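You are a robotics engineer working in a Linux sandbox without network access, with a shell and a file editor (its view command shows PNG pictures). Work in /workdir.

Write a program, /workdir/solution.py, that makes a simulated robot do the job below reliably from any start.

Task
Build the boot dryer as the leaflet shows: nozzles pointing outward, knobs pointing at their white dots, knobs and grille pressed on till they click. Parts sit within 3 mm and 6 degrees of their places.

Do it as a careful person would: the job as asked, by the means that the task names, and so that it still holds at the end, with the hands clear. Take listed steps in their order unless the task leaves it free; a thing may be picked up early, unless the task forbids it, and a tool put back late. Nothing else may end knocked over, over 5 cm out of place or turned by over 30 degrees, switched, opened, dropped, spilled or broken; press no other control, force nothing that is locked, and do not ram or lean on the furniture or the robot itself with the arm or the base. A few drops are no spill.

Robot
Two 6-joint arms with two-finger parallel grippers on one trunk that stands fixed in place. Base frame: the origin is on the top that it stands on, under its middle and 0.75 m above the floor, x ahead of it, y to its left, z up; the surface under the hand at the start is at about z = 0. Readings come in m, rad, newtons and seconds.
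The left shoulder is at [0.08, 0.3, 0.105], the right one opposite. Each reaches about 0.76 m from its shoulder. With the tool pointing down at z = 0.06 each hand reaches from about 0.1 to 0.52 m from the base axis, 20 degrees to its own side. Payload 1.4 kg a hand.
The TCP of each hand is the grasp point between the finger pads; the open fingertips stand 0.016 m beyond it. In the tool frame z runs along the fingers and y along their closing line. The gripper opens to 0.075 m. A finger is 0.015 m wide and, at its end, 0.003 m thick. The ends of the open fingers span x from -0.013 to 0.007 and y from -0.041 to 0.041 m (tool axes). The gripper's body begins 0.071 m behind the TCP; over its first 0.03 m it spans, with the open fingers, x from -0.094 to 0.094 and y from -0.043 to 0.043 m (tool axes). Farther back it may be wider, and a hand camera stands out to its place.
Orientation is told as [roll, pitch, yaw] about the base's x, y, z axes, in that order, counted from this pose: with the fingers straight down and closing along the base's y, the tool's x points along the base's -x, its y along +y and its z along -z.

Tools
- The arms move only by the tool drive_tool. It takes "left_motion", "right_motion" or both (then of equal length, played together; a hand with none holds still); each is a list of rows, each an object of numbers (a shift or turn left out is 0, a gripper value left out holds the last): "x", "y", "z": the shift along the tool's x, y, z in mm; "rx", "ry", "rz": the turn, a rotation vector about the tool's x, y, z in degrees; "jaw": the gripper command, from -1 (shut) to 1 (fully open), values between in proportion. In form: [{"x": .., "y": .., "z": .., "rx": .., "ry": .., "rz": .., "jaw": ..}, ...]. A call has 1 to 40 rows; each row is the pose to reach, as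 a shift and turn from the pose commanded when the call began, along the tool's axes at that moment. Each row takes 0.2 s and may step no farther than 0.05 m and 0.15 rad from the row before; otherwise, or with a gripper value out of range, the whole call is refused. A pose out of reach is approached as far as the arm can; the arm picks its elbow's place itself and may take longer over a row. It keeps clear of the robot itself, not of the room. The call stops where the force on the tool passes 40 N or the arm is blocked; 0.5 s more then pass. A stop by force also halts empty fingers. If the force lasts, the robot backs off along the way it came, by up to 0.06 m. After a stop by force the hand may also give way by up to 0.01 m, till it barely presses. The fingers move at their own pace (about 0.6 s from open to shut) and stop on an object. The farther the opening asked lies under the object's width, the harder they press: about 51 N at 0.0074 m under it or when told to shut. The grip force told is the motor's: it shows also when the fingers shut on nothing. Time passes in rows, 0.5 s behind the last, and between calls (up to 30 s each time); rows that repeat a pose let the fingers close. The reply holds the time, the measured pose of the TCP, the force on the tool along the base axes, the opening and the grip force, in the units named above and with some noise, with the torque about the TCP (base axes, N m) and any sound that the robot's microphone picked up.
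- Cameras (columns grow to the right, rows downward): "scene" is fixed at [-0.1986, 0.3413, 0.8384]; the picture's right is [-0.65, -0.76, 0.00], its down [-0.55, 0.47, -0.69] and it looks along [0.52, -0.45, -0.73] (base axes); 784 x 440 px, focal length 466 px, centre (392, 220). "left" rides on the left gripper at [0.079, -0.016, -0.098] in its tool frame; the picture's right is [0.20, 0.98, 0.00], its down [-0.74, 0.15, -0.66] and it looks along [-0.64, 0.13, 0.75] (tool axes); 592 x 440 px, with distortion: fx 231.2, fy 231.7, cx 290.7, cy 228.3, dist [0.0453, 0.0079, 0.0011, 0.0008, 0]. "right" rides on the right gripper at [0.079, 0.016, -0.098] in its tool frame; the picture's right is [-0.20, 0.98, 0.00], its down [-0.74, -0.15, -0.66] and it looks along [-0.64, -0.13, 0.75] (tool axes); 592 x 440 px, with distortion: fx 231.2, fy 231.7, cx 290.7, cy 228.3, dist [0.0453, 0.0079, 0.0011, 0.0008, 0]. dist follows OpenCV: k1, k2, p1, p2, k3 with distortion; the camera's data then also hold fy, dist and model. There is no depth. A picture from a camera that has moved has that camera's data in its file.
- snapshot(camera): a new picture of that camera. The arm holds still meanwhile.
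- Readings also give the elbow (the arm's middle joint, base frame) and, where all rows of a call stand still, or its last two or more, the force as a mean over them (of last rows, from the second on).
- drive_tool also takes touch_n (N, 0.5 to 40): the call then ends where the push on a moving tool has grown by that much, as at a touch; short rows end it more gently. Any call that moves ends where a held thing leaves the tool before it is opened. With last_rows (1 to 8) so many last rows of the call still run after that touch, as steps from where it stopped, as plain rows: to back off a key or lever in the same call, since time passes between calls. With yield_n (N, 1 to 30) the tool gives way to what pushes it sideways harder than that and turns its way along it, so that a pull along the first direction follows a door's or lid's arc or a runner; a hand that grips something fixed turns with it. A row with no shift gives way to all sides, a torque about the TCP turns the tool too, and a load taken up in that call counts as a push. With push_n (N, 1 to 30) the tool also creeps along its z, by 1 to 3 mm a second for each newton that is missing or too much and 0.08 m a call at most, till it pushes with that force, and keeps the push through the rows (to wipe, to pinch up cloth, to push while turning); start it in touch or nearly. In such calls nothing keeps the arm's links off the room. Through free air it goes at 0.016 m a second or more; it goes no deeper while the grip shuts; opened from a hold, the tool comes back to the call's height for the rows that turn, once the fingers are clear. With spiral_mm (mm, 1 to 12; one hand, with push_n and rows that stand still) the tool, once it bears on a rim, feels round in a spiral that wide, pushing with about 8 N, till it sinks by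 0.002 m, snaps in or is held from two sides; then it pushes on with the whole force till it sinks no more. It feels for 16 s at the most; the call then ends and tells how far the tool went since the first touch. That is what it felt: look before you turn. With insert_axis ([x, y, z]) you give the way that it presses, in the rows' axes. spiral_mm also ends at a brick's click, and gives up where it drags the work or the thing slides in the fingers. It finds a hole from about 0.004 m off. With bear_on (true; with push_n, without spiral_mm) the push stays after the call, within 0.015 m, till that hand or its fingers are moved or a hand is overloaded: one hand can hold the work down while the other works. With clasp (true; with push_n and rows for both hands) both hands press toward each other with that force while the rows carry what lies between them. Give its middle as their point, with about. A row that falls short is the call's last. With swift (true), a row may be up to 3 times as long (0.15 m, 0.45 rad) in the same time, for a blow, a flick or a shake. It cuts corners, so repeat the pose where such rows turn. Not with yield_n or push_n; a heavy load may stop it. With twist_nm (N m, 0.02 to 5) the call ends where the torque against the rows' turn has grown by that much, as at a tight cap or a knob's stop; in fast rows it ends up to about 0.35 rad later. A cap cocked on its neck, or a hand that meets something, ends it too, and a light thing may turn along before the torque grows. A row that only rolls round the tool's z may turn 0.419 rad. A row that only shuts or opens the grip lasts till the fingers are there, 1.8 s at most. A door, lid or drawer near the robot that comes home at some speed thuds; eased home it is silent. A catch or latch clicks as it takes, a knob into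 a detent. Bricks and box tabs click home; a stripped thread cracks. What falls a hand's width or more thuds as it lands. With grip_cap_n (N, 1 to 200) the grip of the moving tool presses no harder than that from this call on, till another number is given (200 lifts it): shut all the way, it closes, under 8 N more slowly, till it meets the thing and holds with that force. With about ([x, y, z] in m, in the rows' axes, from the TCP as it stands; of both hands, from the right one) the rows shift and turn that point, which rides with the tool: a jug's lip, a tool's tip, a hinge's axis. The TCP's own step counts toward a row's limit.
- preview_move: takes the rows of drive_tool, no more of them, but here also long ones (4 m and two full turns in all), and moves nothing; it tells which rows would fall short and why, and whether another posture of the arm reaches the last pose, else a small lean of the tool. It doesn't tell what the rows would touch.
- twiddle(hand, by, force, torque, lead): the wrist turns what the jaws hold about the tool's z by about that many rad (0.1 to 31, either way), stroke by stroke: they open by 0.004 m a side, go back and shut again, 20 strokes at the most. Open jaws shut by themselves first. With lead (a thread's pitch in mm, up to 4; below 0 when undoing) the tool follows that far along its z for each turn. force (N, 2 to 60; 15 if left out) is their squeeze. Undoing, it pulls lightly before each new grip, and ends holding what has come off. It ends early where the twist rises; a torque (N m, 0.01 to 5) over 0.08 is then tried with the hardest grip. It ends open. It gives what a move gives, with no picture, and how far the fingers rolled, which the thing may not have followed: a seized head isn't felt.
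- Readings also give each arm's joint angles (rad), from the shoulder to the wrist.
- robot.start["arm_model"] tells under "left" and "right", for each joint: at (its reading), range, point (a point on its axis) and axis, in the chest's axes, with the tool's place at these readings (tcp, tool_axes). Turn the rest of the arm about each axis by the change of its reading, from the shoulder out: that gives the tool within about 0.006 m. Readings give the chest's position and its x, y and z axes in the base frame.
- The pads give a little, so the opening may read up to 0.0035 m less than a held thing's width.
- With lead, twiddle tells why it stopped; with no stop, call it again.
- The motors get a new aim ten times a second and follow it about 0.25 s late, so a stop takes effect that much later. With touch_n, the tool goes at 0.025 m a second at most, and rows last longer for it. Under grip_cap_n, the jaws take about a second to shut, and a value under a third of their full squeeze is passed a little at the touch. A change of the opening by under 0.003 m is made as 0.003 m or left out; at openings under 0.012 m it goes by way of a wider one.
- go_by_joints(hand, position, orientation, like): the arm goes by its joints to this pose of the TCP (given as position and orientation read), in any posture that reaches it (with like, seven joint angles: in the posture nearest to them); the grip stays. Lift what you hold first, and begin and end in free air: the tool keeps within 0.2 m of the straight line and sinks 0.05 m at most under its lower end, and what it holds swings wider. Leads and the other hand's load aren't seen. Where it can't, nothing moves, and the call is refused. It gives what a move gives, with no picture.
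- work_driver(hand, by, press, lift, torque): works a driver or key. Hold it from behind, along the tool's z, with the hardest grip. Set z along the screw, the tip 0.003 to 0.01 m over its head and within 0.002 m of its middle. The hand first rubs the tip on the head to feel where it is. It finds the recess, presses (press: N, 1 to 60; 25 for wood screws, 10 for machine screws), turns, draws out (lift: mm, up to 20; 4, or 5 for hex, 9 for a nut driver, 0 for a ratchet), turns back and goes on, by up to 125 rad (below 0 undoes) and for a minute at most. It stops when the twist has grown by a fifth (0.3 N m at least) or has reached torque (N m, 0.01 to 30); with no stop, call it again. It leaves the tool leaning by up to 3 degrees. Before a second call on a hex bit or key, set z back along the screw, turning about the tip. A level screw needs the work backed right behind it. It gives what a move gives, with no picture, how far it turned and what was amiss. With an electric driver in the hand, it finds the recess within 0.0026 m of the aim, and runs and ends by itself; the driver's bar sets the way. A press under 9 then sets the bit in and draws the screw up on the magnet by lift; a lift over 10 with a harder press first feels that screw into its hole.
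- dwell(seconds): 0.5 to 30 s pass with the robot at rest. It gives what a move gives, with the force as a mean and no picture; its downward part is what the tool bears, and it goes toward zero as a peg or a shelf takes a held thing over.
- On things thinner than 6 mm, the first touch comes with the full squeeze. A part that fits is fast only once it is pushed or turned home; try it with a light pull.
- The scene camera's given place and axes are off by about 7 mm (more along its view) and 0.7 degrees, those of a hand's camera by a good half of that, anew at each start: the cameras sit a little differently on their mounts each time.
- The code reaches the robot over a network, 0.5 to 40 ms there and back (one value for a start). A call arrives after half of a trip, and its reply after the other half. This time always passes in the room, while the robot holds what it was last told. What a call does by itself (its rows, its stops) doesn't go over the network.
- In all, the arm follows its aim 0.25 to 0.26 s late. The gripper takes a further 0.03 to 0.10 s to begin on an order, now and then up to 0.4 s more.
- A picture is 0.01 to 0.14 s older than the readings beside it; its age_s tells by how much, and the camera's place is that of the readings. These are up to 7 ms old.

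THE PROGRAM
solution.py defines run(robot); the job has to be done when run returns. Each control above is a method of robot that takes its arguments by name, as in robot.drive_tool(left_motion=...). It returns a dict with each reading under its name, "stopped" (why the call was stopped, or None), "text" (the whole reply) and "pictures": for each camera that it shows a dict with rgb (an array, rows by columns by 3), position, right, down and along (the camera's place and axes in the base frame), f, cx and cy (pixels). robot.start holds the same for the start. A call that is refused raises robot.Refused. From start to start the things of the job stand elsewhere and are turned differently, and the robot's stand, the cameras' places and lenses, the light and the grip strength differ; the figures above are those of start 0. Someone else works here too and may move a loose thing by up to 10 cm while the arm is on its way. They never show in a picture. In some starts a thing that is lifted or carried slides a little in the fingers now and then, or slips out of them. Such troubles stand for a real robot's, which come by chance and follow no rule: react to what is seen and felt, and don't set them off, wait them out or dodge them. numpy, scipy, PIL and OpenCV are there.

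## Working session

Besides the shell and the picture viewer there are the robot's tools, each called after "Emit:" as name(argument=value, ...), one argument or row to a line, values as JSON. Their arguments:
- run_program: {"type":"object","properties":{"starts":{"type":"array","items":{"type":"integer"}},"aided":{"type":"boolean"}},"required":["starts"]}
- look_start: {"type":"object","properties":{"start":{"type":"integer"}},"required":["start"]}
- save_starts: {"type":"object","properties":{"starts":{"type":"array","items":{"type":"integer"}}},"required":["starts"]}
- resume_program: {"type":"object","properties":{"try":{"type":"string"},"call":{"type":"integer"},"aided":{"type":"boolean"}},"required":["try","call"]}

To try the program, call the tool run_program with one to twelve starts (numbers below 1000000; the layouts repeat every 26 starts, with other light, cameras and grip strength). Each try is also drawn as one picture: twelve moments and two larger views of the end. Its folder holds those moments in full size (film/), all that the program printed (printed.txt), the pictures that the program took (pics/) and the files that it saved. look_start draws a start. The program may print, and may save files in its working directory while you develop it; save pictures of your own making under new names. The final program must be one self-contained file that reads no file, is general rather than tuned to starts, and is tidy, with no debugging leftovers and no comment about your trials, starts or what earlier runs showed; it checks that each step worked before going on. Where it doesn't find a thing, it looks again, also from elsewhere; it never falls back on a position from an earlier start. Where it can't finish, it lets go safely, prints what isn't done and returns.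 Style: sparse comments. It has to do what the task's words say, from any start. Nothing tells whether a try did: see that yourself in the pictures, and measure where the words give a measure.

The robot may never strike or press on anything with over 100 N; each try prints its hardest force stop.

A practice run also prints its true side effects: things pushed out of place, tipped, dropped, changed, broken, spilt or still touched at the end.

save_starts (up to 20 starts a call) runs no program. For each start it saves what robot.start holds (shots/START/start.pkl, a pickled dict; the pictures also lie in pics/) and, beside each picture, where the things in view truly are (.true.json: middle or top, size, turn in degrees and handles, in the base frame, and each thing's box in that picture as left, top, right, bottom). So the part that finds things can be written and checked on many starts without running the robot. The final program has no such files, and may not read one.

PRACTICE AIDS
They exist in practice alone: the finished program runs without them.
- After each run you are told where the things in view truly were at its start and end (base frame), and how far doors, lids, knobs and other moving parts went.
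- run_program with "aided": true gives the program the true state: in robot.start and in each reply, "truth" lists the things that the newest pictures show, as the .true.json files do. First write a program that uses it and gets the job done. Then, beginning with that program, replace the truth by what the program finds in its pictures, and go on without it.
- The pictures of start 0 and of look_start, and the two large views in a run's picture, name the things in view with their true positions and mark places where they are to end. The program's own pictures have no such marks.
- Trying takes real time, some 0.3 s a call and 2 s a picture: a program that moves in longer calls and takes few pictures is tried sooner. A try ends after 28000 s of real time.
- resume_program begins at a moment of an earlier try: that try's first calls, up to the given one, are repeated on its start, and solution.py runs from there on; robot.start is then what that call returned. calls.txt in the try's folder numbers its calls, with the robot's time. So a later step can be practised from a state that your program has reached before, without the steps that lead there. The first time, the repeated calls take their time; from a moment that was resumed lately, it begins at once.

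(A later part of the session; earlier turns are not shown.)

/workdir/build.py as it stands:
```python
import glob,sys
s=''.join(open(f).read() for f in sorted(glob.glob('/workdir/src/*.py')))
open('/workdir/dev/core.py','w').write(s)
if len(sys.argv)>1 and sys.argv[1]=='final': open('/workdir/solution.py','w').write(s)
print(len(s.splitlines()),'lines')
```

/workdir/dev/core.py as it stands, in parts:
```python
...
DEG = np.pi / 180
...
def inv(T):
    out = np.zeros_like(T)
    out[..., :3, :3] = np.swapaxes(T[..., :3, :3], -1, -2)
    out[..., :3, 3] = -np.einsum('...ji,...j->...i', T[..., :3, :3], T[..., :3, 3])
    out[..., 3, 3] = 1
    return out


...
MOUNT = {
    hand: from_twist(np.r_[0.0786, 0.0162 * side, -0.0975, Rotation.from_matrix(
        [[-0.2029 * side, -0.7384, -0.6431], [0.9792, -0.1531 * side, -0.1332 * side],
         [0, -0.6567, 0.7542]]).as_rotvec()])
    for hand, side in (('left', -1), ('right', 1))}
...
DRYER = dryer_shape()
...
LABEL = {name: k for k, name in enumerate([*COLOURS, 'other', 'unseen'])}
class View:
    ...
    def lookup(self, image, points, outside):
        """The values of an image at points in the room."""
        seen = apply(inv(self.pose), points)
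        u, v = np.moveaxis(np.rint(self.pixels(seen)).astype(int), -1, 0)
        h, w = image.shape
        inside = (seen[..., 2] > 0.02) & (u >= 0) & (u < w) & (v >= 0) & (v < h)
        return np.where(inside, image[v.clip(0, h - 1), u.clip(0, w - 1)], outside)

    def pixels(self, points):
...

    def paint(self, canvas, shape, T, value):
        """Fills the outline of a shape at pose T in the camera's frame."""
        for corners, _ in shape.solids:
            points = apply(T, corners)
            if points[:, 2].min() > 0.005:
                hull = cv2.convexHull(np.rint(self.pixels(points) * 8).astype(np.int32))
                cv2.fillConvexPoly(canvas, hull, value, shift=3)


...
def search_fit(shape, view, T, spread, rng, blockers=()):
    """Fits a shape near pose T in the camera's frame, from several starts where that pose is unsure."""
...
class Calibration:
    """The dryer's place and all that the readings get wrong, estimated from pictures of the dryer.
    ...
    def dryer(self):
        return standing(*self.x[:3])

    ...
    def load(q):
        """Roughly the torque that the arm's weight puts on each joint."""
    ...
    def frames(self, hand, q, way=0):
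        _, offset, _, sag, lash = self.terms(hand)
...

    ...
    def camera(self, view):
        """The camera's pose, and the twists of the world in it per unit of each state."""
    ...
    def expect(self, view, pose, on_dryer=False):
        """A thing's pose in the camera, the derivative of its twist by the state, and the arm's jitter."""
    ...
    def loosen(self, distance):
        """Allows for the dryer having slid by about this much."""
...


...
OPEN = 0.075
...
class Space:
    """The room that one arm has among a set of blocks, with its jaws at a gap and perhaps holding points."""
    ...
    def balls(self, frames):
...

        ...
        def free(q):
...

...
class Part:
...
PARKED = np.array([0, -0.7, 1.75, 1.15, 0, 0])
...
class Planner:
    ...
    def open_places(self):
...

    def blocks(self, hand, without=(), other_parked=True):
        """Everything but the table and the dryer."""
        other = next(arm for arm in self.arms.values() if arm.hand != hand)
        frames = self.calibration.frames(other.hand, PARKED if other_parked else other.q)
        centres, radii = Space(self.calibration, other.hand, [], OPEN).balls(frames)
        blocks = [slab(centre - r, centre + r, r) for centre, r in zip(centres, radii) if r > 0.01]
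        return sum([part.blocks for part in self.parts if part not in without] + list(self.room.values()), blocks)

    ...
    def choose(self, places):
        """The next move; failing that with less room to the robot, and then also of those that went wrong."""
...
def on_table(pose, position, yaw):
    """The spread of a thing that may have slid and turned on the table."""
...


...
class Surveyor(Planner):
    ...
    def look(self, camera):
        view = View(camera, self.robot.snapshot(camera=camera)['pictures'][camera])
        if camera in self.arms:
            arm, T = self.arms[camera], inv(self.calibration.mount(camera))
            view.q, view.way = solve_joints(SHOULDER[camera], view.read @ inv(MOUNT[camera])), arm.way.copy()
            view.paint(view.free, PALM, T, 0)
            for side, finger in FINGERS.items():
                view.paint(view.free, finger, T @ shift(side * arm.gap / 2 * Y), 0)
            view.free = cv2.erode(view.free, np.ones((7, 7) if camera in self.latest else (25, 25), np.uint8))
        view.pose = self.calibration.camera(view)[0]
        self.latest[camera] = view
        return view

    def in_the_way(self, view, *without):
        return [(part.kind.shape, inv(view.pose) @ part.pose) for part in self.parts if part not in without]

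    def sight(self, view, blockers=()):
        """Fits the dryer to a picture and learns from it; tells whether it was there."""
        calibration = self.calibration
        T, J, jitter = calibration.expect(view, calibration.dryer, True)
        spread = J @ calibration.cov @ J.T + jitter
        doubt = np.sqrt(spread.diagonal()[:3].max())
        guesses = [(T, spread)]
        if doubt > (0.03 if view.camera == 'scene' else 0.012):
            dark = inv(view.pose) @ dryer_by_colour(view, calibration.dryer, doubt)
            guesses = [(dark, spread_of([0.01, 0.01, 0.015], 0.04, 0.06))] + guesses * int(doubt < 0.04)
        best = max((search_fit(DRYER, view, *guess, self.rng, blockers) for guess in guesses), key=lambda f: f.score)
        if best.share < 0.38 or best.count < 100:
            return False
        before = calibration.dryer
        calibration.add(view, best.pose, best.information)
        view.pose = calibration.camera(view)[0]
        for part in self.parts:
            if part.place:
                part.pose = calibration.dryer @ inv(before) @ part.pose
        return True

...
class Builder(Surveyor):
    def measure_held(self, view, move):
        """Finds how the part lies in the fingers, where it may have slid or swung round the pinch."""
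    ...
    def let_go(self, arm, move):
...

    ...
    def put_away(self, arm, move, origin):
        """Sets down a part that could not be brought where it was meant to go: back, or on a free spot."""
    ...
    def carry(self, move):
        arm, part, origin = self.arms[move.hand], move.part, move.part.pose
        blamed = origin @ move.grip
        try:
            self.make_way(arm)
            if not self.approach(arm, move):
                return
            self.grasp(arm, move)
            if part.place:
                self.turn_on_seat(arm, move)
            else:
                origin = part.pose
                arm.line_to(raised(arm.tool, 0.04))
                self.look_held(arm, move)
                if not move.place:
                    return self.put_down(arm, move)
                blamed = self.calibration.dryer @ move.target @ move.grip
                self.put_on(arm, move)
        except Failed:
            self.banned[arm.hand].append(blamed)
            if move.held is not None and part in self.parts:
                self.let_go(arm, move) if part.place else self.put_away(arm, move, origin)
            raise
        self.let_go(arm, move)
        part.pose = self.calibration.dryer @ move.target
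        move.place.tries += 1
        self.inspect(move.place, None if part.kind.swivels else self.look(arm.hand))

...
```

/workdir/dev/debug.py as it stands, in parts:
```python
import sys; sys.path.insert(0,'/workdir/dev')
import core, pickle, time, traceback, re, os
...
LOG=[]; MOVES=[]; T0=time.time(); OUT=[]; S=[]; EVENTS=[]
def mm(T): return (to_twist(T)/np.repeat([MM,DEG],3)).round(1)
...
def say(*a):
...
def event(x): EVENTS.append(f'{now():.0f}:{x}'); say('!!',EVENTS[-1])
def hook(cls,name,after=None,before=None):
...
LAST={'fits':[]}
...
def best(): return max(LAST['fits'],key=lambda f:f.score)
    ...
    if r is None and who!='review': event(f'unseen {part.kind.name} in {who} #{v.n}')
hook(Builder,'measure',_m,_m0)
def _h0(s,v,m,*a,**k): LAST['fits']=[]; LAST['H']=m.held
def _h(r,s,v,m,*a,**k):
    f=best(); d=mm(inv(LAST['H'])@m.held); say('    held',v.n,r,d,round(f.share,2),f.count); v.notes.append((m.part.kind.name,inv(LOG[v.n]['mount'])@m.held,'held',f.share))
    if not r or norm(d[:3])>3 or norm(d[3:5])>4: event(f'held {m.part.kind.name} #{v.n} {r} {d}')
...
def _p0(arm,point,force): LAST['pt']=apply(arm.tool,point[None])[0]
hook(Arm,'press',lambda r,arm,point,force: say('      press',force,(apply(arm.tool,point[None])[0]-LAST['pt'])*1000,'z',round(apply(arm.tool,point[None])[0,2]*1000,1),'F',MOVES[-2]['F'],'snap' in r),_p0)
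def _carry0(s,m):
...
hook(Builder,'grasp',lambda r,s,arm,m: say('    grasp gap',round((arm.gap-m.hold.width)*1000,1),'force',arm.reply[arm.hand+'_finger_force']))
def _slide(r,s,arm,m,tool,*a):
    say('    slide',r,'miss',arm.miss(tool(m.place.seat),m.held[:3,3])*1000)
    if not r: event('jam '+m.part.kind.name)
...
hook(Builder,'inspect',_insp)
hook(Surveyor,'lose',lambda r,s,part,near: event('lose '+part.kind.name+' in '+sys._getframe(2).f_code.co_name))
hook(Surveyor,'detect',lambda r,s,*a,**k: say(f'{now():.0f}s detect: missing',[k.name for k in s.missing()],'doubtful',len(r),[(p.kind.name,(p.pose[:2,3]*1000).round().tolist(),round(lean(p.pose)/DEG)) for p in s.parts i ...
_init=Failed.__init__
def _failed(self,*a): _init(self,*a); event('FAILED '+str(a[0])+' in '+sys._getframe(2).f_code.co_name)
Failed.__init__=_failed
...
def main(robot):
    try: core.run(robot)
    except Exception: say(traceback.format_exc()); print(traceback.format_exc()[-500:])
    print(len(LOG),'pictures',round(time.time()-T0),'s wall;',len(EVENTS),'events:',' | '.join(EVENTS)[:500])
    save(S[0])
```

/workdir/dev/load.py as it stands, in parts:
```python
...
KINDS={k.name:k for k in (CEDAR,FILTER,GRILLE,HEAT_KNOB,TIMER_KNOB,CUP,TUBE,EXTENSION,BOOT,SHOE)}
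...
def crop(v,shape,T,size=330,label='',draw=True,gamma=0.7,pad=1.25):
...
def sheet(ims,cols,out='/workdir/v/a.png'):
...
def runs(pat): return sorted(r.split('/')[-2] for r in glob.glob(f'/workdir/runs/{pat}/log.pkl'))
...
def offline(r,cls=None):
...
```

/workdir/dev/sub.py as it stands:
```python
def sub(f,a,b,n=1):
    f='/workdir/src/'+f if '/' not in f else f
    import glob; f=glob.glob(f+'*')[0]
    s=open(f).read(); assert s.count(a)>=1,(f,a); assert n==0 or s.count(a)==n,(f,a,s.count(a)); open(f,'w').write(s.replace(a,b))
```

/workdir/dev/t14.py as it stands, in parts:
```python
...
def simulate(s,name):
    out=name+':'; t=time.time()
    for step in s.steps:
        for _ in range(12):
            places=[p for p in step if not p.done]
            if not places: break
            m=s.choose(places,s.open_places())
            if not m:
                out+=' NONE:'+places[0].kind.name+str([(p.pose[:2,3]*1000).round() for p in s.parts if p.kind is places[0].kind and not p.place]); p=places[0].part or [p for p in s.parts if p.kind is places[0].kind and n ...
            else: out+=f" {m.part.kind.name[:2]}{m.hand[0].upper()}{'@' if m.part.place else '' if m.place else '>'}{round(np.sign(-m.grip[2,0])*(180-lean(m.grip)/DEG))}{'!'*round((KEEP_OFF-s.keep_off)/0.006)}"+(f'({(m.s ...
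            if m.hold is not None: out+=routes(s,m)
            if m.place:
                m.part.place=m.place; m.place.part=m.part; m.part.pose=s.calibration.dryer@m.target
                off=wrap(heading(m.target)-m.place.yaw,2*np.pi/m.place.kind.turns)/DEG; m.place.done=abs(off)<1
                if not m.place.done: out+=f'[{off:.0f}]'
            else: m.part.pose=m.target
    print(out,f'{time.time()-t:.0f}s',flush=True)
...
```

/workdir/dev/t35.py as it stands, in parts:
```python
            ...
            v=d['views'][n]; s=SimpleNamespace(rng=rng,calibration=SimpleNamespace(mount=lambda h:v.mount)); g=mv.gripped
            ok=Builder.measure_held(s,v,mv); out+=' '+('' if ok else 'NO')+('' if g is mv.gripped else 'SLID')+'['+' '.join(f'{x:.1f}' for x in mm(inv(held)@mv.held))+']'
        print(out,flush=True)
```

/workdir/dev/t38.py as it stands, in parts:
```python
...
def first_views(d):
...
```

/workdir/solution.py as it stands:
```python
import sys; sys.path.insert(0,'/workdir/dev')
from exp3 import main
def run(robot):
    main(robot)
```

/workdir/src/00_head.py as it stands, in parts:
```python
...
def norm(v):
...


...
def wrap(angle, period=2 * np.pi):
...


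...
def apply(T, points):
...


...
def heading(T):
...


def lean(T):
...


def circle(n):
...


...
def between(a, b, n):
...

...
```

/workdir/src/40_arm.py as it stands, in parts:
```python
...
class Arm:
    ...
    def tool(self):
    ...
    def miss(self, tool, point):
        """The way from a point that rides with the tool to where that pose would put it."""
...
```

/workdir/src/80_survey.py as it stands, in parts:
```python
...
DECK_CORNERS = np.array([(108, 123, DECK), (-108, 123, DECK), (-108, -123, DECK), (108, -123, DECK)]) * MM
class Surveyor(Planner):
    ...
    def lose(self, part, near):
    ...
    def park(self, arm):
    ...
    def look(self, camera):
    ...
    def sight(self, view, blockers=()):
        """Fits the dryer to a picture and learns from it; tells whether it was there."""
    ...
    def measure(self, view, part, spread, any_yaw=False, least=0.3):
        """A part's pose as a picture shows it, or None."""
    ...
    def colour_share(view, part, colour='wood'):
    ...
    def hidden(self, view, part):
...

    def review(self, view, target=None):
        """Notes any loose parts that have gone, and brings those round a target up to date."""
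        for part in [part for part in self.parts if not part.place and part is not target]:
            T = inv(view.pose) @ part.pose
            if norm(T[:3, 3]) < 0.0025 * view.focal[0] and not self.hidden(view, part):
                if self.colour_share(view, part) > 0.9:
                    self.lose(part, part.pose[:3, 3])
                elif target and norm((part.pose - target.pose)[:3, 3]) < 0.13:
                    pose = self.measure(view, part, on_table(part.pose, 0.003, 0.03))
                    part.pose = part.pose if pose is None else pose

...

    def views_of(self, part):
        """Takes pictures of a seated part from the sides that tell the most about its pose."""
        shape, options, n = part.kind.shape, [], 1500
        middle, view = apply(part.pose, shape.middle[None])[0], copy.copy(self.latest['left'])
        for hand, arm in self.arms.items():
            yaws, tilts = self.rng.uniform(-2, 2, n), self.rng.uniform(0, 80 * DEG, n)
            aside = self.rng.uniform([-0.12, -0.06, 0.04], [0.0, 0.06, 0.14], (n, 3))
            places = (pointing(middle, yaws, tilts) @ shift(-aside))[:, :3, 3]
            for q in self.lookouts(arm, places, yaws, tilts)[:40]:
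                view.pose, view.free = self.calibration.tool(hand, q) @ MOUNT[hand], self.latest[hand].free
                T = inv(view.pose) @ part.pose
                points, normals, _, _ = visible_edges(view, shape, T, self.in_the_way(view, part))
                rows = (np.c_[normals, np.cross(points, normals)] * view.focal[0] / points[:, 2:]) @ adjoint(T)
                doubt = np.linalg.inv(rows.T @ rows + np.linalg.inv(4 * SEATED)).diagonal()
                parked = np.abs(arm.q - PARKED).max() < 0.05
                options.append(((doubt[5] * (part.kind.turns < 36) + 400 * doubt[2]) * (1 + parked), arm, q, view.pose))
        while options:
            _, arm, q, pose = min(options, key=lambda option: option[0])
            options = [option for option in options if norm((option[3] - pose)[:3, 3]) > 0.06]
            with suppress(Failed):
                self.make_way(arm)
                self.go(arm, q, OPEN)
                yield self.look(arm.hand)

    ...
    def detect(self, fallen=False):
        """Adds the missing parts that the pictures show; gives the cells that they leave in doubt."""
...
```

```bash
cd /workdir/dev; cat > /tmp/e.py <<'E'
import sys; sys.path.insert(0,'/workdir/dev')
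from sub import sub
s=open('/workdir/src/80_survey.py').read()
a=s.index("    def review(self"); b=s.index("    def views_of")
s=s[:a]+'''    def review(self, view, target):
        """Brings the loose parts round a target up to date, and notes any that have gone."""
        for part in [part for part in self.parts if not part.place and part is not target]:
            if norm((part.pose - view.pose)[:3, 3]) < 0.45 and not self.hidden(view, part):
                if self.colour_share(view, part) > 0.9:
                    self.lose(part, part.pose[:3, 3])
                elif norm((part.pose - target.pose)[:3, 3]) < 0.13:
                    pose = self.measure(view, part, on_table(part.pose, 0.003, 0.03))
                    part.pose = part.pose if pose is None else pose

    def watch(self):
        """Checks by the scene camera whether bare table now shows where a loose part or the dryer stood."""
        views = self.latest['scene'], self.look('scene')
        for part in [part for part in self.parts if not part.place]:
            if self.colour_share(views[0], part) < 0.6 and self.colour_share(views[1], part) > 0.9:
                self.lose(part, part.pose[:3, 3])
        rim = apply(self.calibration.dryer, between(DECK_CORNERS, np.roll(DECK_CORNERS, 1, 0), 12).reshape(-1, 3))
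        before, now = (np.sum(view.lookup(view.labels, rim, LABEL['unseen']) == LABEL['wood']) for view in views)
        if now > before + 5:
            self.calibration.loosen(0.05)
            if not self.sight(views[1]):
                for arm in self.arms.values():
                    self.park(arm)
                self.sight(self.look('scene'))

'''+s[b:]
open('/workdir/src/80_survey.py','w').write(s)
sub('90','''            if move.held is not None and part in self.parts:
                self.let_go(arm, move) if part.place else self.put_away(arm, move, origin)
''','''            if move.held is not None and part.place:
                self.let_go(arm, move)
            elif move.held is not None and part in self.parts:
                self.put_away(arm, move, origin)
''')
d='/workdir/dev/debug.py'
sub(d,"hook(Builder,'measure',_m,_m0)","hook(Surveyor,'measure',_m,_m0)")
sub(d,"f=best(); d=mm(inv(LAST['H'])@m.held);","f=best(); r=f.share>0.3; d=mm(inv(LAST['H'])@m.held);")
sub(d,"""'F',MOVES[-2]['F'],'snap' in r),_p0)""","""'F',MOVES[-2]['F'],arm.clicked),_p0)""")
s=open(d).read()
a=s.index("def _slide"); b=s.index("hook(Surveyor,'lose'")
s=s[:a]+'''def _enter(r,s,arm,m,seated):
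    say('    enter',r,'miss',arm.miss(seated,m.held[:3,3])*1000)
    if not r: event('jam '+m.part.kind.name[:4])
hook(Builder,'enter',_enter)
def _home(r,s,arm,m,seated):
    say('    home',r,'miss',arm.miss(seated,m.held[:3,3])*1000)
    if not r: event('nothome '+m.part.kind.name[:4])
hook(Builder,'push_home',_home)
def off(s,place):
    d=mm(inv(s.calibration.dryer@place.pose())@place.part.pose); d[5]=wrap((heading(place.part.pose)-heading(s.calibration.dryer)-place.yaw)/DEG,360/place.kind.turns) if place.kind.turns<36 else 0
    return d
def _insp(r,s,place,*a):
    say('    inspect',place.kind.name,off(s,place),'sound',place.sound)
    if not place.sound: event(f'off {place.kind.name[:4]} z{off(s,place)[2]:.0f} a{off(s,place)[5]:.0f}')
hook(Builder,'inspect',_insp)
hook(Calibration,'loosen',lambda *a: event('loosen'))
'''+s[b:]
s=s.replace("""    print(len(LOG),'pictures',round(time.time()-T0),'s wall;',len(EVENTS),'events:',' | '.join(EVENTS)[:500])""","""    s=S[0]; print(len(LOG),'pics',round(time.time()-T0),'s;',len(EVENTS),'events:','|'.join(EVENTS)[:330])
    print('yaws',[round(float(off(s,p)[5]),1) for st in s.steps for p in st if p.part and p.kind.turns==1])""")
s=s.replace("event('FAILED '+str(a[0])+' in '+sys._getframe(2).f_code.co_name)","event('F '+str(a[0])[-28:]+'@'+sys._getframe(2).f_code.co_name)")
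open(d,'w').write(s)
sub('/workdir/dev/t14.py','s.choose(places,s.open_places())','s.choose(places)')
sub('/workdir/dev/t35.py','ok=Builder.measure_held(s,v,mv);','ok=Builder.measure_held(s,v,mv) or True;')
E
python3 /tmp/e.py; python3 ../build.py; cat > t41.py <<'E'
from t38 import *
for r in runs(sys.argv[1]):
    s,d=offline(r,Builder); V=first_views(d); sc=[v for v in V if v.camera=='scene'][0]
    try: s.parts=[Part(KINDS[k],P) for k,P in pickle.load(open(f'/tmp/parts_{r}.pkl','rb'))]
    except IOError: s.views=V; s.detect()
    rim = apply(s.calibration.dryer, between(DECK_CORNERS, np.roll(DECK_CORNERS, 1, 0), 12).reshape(-1, 3))
    print(r,np.sum(sc.lookup(sc.labels, rim, LABEL['unseen']) == LABEL['wood']),[(p.kind.name[:3],round(s.colour_share(sc,p),2).item()) for p in s.parts if s.colour_share(sc,p)>0.15])
    if r.startswith('016'):
        # pretend that the dryer was elsewhere
        true=s.calibration.dryer; s.calibration.x=s.calibration.x+np.r_[0.06,-0.07,0.2,np.zeros(66)]; s.calibration.loosen(0.05)
        print('  refind',s.sight(sc),mm(inv(true)@s.calibration.dryer))
        s.calibration.x=d['x']; s.latest={h:[v for v in V if v.camera==h][-1] for h in s.arms}
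        s.parts=[]
        for st in s.steps:
            for p in st: p.part=Part(p.kind,s.calibration.dryer@p.pose(),p); s.parts.append(p.part)
        s.make_way=lambda a:None; s.go=lambda arm,q,g: print('    ',arm.hand,(inv(part.pose)@s.calibration.tool(arm.hand,q)@MOUNT[arm.hand])[:3,3]*1000,round(180-lean(s.calibration.tool(arm.hand,q))/DEG)); s.look=lambda h:1
        for p in s.steps[-2]+s.steps[-1]+s.steps[2][:1]:
            part=p.part; t=time.time(); print('  ',p.kind.name); list(itertools.islice(s.views_of(part),2))
        print(time.time()-t)
E
timeout 550 python3 t41.py '01[26]_start[13]*'
```

```text
2241 lines
012_start31 2 [('dri', 0.44), ('sho', 0.22), ('boo', 0.21), ('boo', 0.54), ('dri', 0.17), ('ext', 0.24), ('dri', 0.44), ('gri', 0.17), ('tim', 0.89), ('hea', 0.83), ('ced', 0.67)]
012_start34 0 [('dri', 0.17)]
012_start35 0 []
012_start36 0 []
012_start38 0 []
012_start39 0 []
016_start1 0 []
  refind True [ 0.5 -0.3  0.   0.   0.   0. ]
   boot nozzle
     left [220.5  35.   38.2] 68
     right [-143.2  103.    65.9] 55
   boot nozzle
     right [190.  -86.2  74. ] 38
     left [-204.3  -84.1   96.2] 37
   shoe nozzle
     left [206.1  -8.   70. ] 49
     left [183.2   8.3   9.8] 66
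   shoe nozzle
     right [198.8 -59.5  26.5] 68
     right [246.7 -49.3  63.4] 33
   heat knob
     left [110.7  73.9 208.1] 7
     right [-94.8 127.  212. ] 15
0.5091729164123535
016_start18 0 []
  refind True [-0.2  0.4  0.   0.   0.  -0. ]
   boot nozzle
     right [-204.9   70.5   91.4] 48
     right [-137.7  110.8   65.9] 55
   boot nozzle
     right [254.2 -69.9  65.5] 60
     left [-161.8  -99.4  103.4] 35
   shoe nozzle
     left [170.1  86.9  61.3] 46
     right [-147.4   31.2  120.3] 37
   shoe nozzle
     right [219.2  35.   52.8] 53
     right [240.4 -17.9  82.6] 39
   heat knob
     left [ 61.5  63.3 191.8] 1
     left [ 56.3 130.8 198.3] 12
0.49584317207336426
016_start3 7 [('air', 0.3), ('boo', 0.38), ('ext', 0.16), ('dri', 0.17), ('ext', 0.24), ('air', 0.26), ('boo', 0.39), ('dri', 0.17), ('ced', 0.37), ('hea', 0.5), ('gri', 0.17), ('fil', 0.31)]
  refind False [ 56.7 -72.7   0.    0.    0.   11.5]
   boot nozzle
     left [221.7  26.5  38.2] 68
     right [-198.4   65.6   56.6] 40
   boot nozzle
     right [214.4 -54.9  21.6] 52
     left [-160.8 -101.1  103.5] 35
   shoe nozzle
     left [183.4   1.2   9.9] 66
     left [205.6 -16.   70. ] 49
   shoe nozzle
     right [196.2 -67.2  26.5] 68
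     right [244.4 -59.   63.4] 33
   heat knob
     left [ 55.  131.3 198.3] 12
     right [-115.3   69.9  226.5] 7
0.45797109603881836
```

```bash
cd /workdir/dev; cat > t42.py <<'E'
from t38 import *
import core
ims=[]
for r in runs('01[256]_start*'):
    s,d=offline(r,Builder); i=[k for k,e in enumerate(d['meta']) if e['camera']=='scene'][0]; sc=d['views'][i]; c=s.calibration
    c.x=c.x.copy(); c.x[3:9]=0; c.cov=c.cov.copy(); c.cov[3:9]=0; c.cov[:,3:9]=0; c.cov[3:9,3:9]=Calibration().cov[3:9,3:9]
    sc.pose=c.camera(sc)[0]; T,J,jit=c.expect(sc,c.dryer,True); S=J@c.cov@J.T+jit
    f=search_fit(DRYER,sc,T,S,s.rng); print(r,round(f.share,2),f.count,mm(inv(T)@f.pose),(np.sqrt(S.diagonal())*1000).round(),d['x'][3:9]*1000)
    ims.append(crop(sc,DRYER,f.pose,370,f'{r} {f.share:.2f}'))
sheet(ims[:12],4)
E
timeout 550 python3 t42.py
```

```text
012_start27 0.45 617 [11.4 10.3 -2.1  0.2 -0.1  0.3] [17. 18. 12. 10. 10. 13.] [ 4.   2.6 -0.9  1.7  7.   1.7]
012_start31 0.32 618 [ -0.4   2.9 -22.9   0.4   0.1  -0.3] [18. 18. 11. 10. 10. 23.] [0. 0. 0. 0. 0. 0.]
012_start34 0.44 590 [-14.9 -23.3 -11.2  -0.9   0.6   0.2] [17. 18.  9. 10. 10. 14.] [ -3.3  -2.8  -4.7   9.7 -12.5   6.6]
012_start35 0.42 612 [-5.8 -7.5  9.  -0.4 -0.1 -0.1] [17. 15. 13. 10. 10. 13.] [-3.4  2.   6.  -4.6 -3.8  0.5]
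012_start36 0.63 615 [-4.6 -2.4 13.4 -0.1 -0.2 -0.2] [11. 12.  8. 10. 10. 14.] [-1.9  2.  13.1 -3.8 -2.9 -2.3]
012_start38 0.46 614 [  6.5 -11.6  -6.5  -0.3  -0.2  -0.1] [18. 18.  8. 10. 10. 14.] [-2.  -1.1 -4.7  0.1 -7.4  0.1]
012_start39 0.43 588 [26.2  1.   8.2 -0.  -0.6 -0.1] [18. 18.  8. 10. 10. 14.] [  0.    5.9   1.4 -14.   -1.3  -1.2]
012_start41 0.52 588 [-0.9 -4.1  1.6 -0.4  0.5 -0.1] [15. 15.  8. 10. 10. 14.] [-0.4  3.   0.4  2.8 -3.   0.4]
012_start43 0.62 612 [ 4.3  4.6  0.2  0.1 -0.   0.2] [15. 13. 11. 10. 10. 13.] [2.6 0.4 2.  1.2 3.3 1.7]
012_start45 0.55 594 [ 0.3  4.9 -4.7  0.2  0.2  0.2] [15. 14. 15. 10. 10. 12.] [-0.5  1.1  0.9  4.6  3.   1.3]
015_start1 0.57 614 [11.9 -7.  -5.3 -0.1 -0.4 -0. ] [14. 14.  9. 10. 10. 12.] [-0.3  4.4 -8.9 -5.7  1.  -1. ]
015_start18 0.59 614 [ 3.7 10.7 -7.8  0.  -0.1  0. ] [14. 14.  8. 10. 10. 12.] [ 5.9 -3.1 -7.2 -1.9  4.4 -0.1]
015_start3 0.3 619 [-13.9  -0.6  -4.3   0.1   0.3   0.3] [19. 19. 15. 10. 10. 13.] [0. 0. 0. 0. 0. 0.]
015_start5 0.59 586 [-15.4   8.1  14.1   0.2   0.3  -0.2] [14. 14.  8. 10. 10. 12.] [ 3.5 -6.5 16.9  3.9  4.3 -4.1]
016_start1 0.57 614 [11.5 -6.3 -5.1 -0.  -0.4  0. ] [14. 14.  9. 10. 10. 12.] [-0.5  3.9 -8.8 -5.7  1.4 -0.4]
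016_start18 0.59 614 [ 1.8 11.4 -7.7  0.  -0.1  0.2] [14. 14.  8. 10. 10. 12.] [ 6.  -3.6 -6.2 -0.7  4.7  2.1]
016_start3 0.31 619 [-15.2   0.2  -4.5   0.1   0.3   0.2] [19. 19. 15. 10. 10. 13.] [0. 0. 0. 0. 0. 0.]
016_start5 0.6 586 [-15.6   8.5  14.1   0.2   0.3   0. ] [13. 14.  8. 10. 10. 12.] [ 3.  -5.3 16.9  5.1  5.2 -0.8]
```

View /workdir/v/a.png

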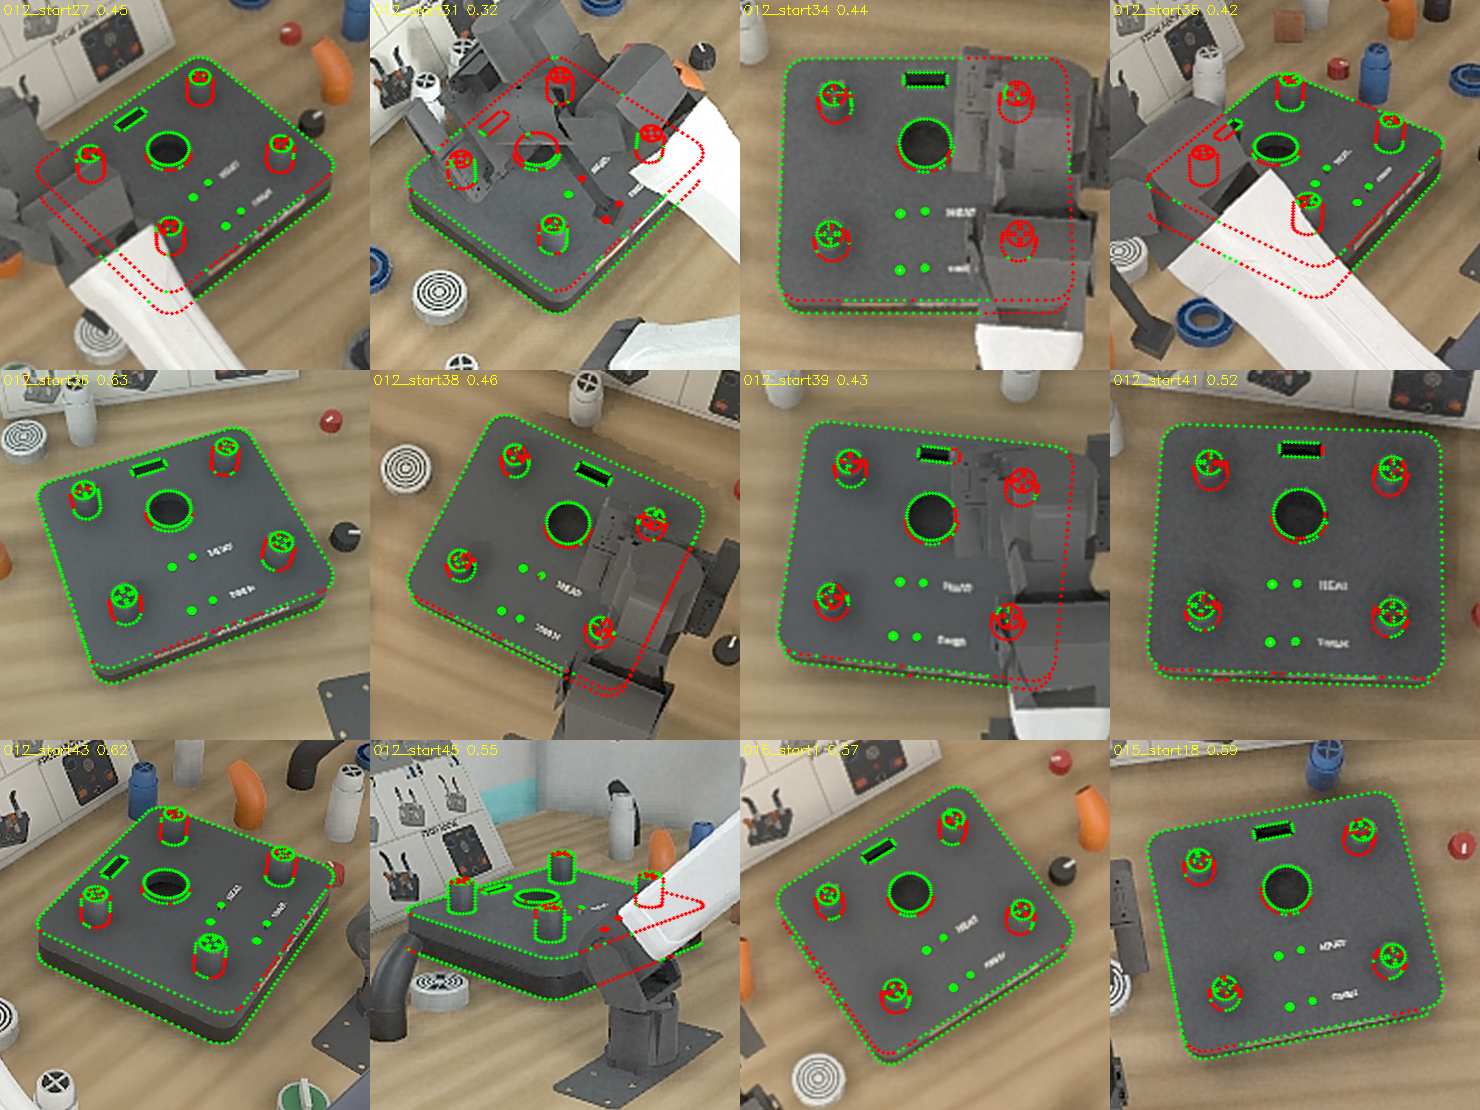

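```bash
cd /workdir/dev; cat > /tmp/e.py <<'E'
import sys; sys.path.insert(0,'/workdir/dev')
from sub import sub
sub('80','''        view.pose = self.calibration.camera(view)[0]
        self.latest[camera] = view
''','''        view.pose = self.calibration.camera(view)[0]
        for other in self.arms.values():
            if other.hand != camera:
                view.blot(*self.bulk(other.hand, other.q))
        self.latest[camera] = view
''')
sub('65','''        frames = self.calibration.frames(other.hand, PARKED if other_parked else other.q)
        centres, radii = Space(self.calibration, other.hand, [], OPEN).balls(frames)
''','''        centres, radii = self.bulk(other.hand, PARKED if other_parked else other.q)
''')
sub('65','''    def blocks(self, hand, without=(), other_parked=True):''','''    def bulk(self, hand, q):
        return Space(self.calibration, hand, [], OPEN).balls(self.calibration.frames(hand, q))

    def blocks(self, hand, without=(), other_parked=True):''')
sub('20','''    def paint(self, canvas, shape, T, value):''','''    def blot(self, centres, radii):
        """Marks what these balls cover as unusable."""
        seen = apply(inv(self.pose), centres)
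        for (u, v), depth, r in zip(self.pixels(seen), seen[:, 2], radii):
            if depth > 0.12:
                cv2.circle(self.free, (round(u), round(v)), round((r + 0.006) * self.focal[0] / depth), 0, -1)

    def paint(self, canvas, shape, T, value):''')
sub('80','''        if best.share < 0.38 or best.count < 100:''','''        if best.share < (0.28 if view.camera == 'scene' else 0.38) or best.count < 100:''')
sub('/workdir/dev/t42.py',"sc.pose=c.camera(sc)[0];","sc.pose=c.camera(sc)[0]; [sc.blot(*s.bulk(h,PARKED)) for h in s.arms]; sc.rgb=np.where(sc.free[...,None]>0,sc.rgb,sc.rgb//2);")
sub('/workdir/dev/t42.py',"ims.append(crop(sc,DRYER,f.pose,370,f'{r} {f.share:.2f}'))","ims.append(cv2.resize(sc.rgb[...,::-1],(392,220)))")
sub('/workdir/dev/t42.py',"ims[:12],4","ims[:16],4")
E
python3 /tmp/e.py; python3 ../build.py; timeout 550 python3 t42.py | cut -c1-60
```

```text
2253 lines
012_start27 0.58 392 [11.6 10.1 -2.5  0.3 -0.1  0.3] [17. 18
012_start31 0.67 227 [ -0.3   2.7 -23.3   0.4   0.2  -0.4] [
012_start34 0.6 331 [-14.9 -23.2 -11.4  -0.8   0.6   0.1] [1
012_start35 0.57 424 [-5.7 -7.8  8.8 -0.4 -0.1 -0.1] [17. 15
012_start36 0.63 615 [-4.6 -2.4 13.4 -0.1 -0.2 -0.2] [11. 12
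012_start38 0.6 403 [  6.5 -11.7  -6.2  -0.3  -0.3  -0.2] [1
012_start39 0.57 393 [26.2  0.9  8.2 -0.1 -0.7 -0.1] [18. 18
012_start41 0.52 588 [-0.9 -4.1  1.6 -0.4  0.5 -0.1] [15. 15
012_start43 0.62 612 [ 4.3  4.6  0.2  0.1 -0.   0.2] [15. 13
012_start45 0.55 591 [ 0.3  4.9 -4.7  0.2  0.2  0.2] [15. 14
015_start1 0.57 614 [11.9 -7.  -5.3 -0.1 -0.4 -0. ] [14. 14.
015_start18 0.59 614 [ 3.7 10.7 -7.8  0.  -0.1  0. ] [14. 14
015_start3 0.48 279 [-13.5  -1.5  -5.5  -0.    0.4   0.4] [1
015_start5 0.59 586 [-15.4   8.1  14.1   0.2   0.3  -0.2] [1
016_start1 0.57 614 [11.5 -6.3 -5.1 -0.  -0.4  0. ] [14. 14.
016_start18 0.59 614 [ 1.8 11.4 -7.7  0.  -0.1  0.2] [14. 14
016_start3 0.47 268 [-14.8  -0.4  -5.4   0.    0.3   0.1] [1
016_start5 0.6 586 [-15.6   8.5  14.1   0.2   0.3   0. ] [13
```

View /workdir/v/a.png

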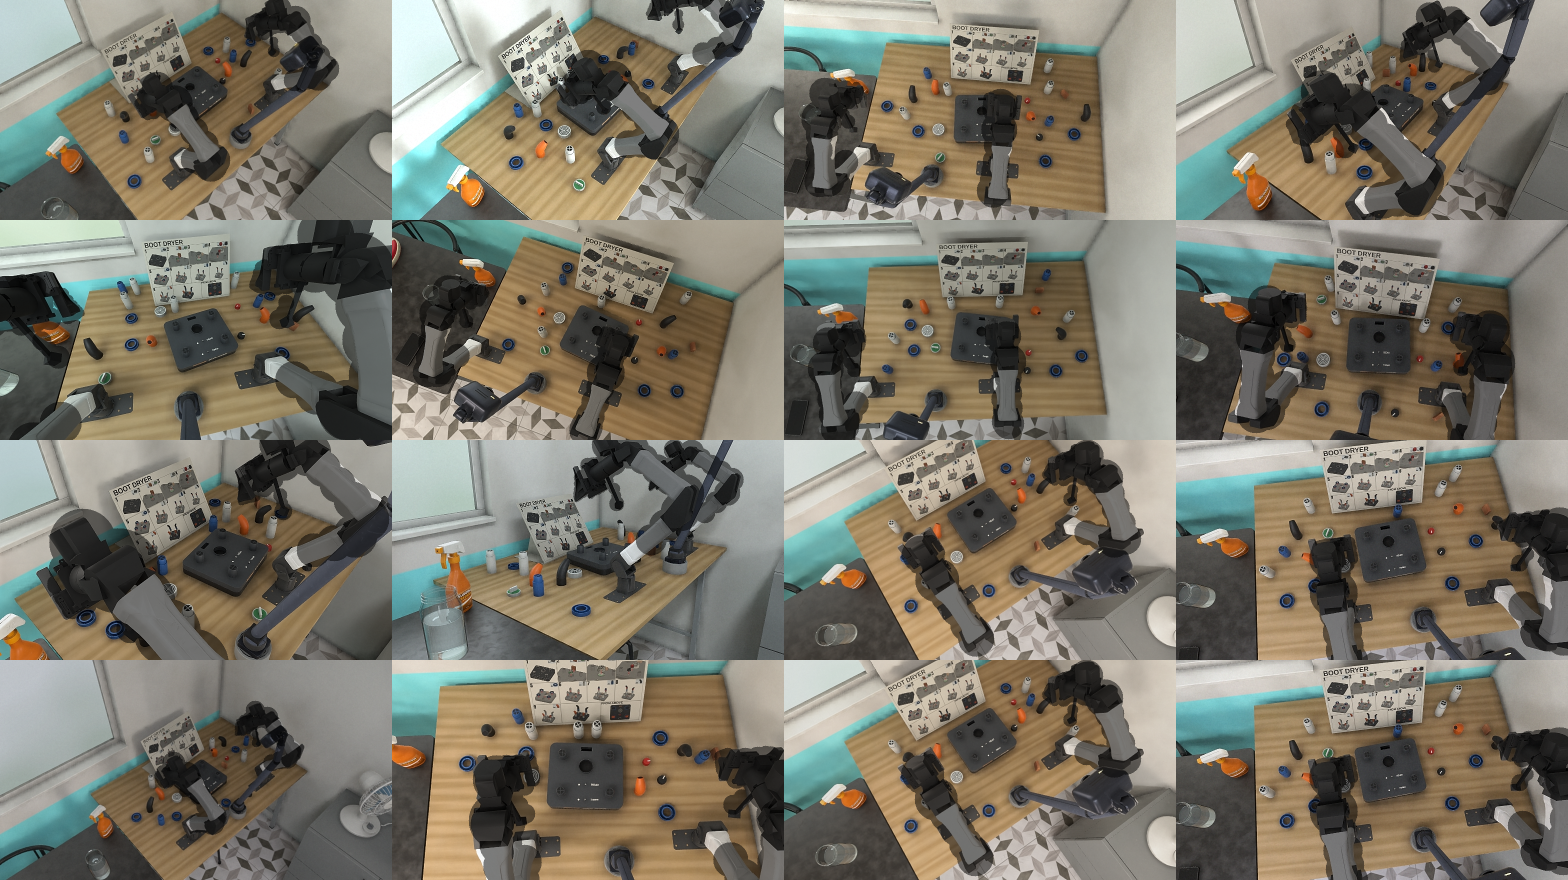

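```bash
cd /workdir/dev; python3 -c "
from sub import sub
sub('80','(0.28 if view.camera == \'scene\' else 0.38)','0.38')"; python3 ../build.py; cat > ../solution.py <<'E'
import sys; sys.path.insert(0,'/workdir/dev')
from debug import main
def run(robot): main(robot)
E
python3 -c "import debug"; python3 -m pyflakes core.py 2>&1 | head
```

```text
2253 lines
python3.13: No module named pyflakes
```

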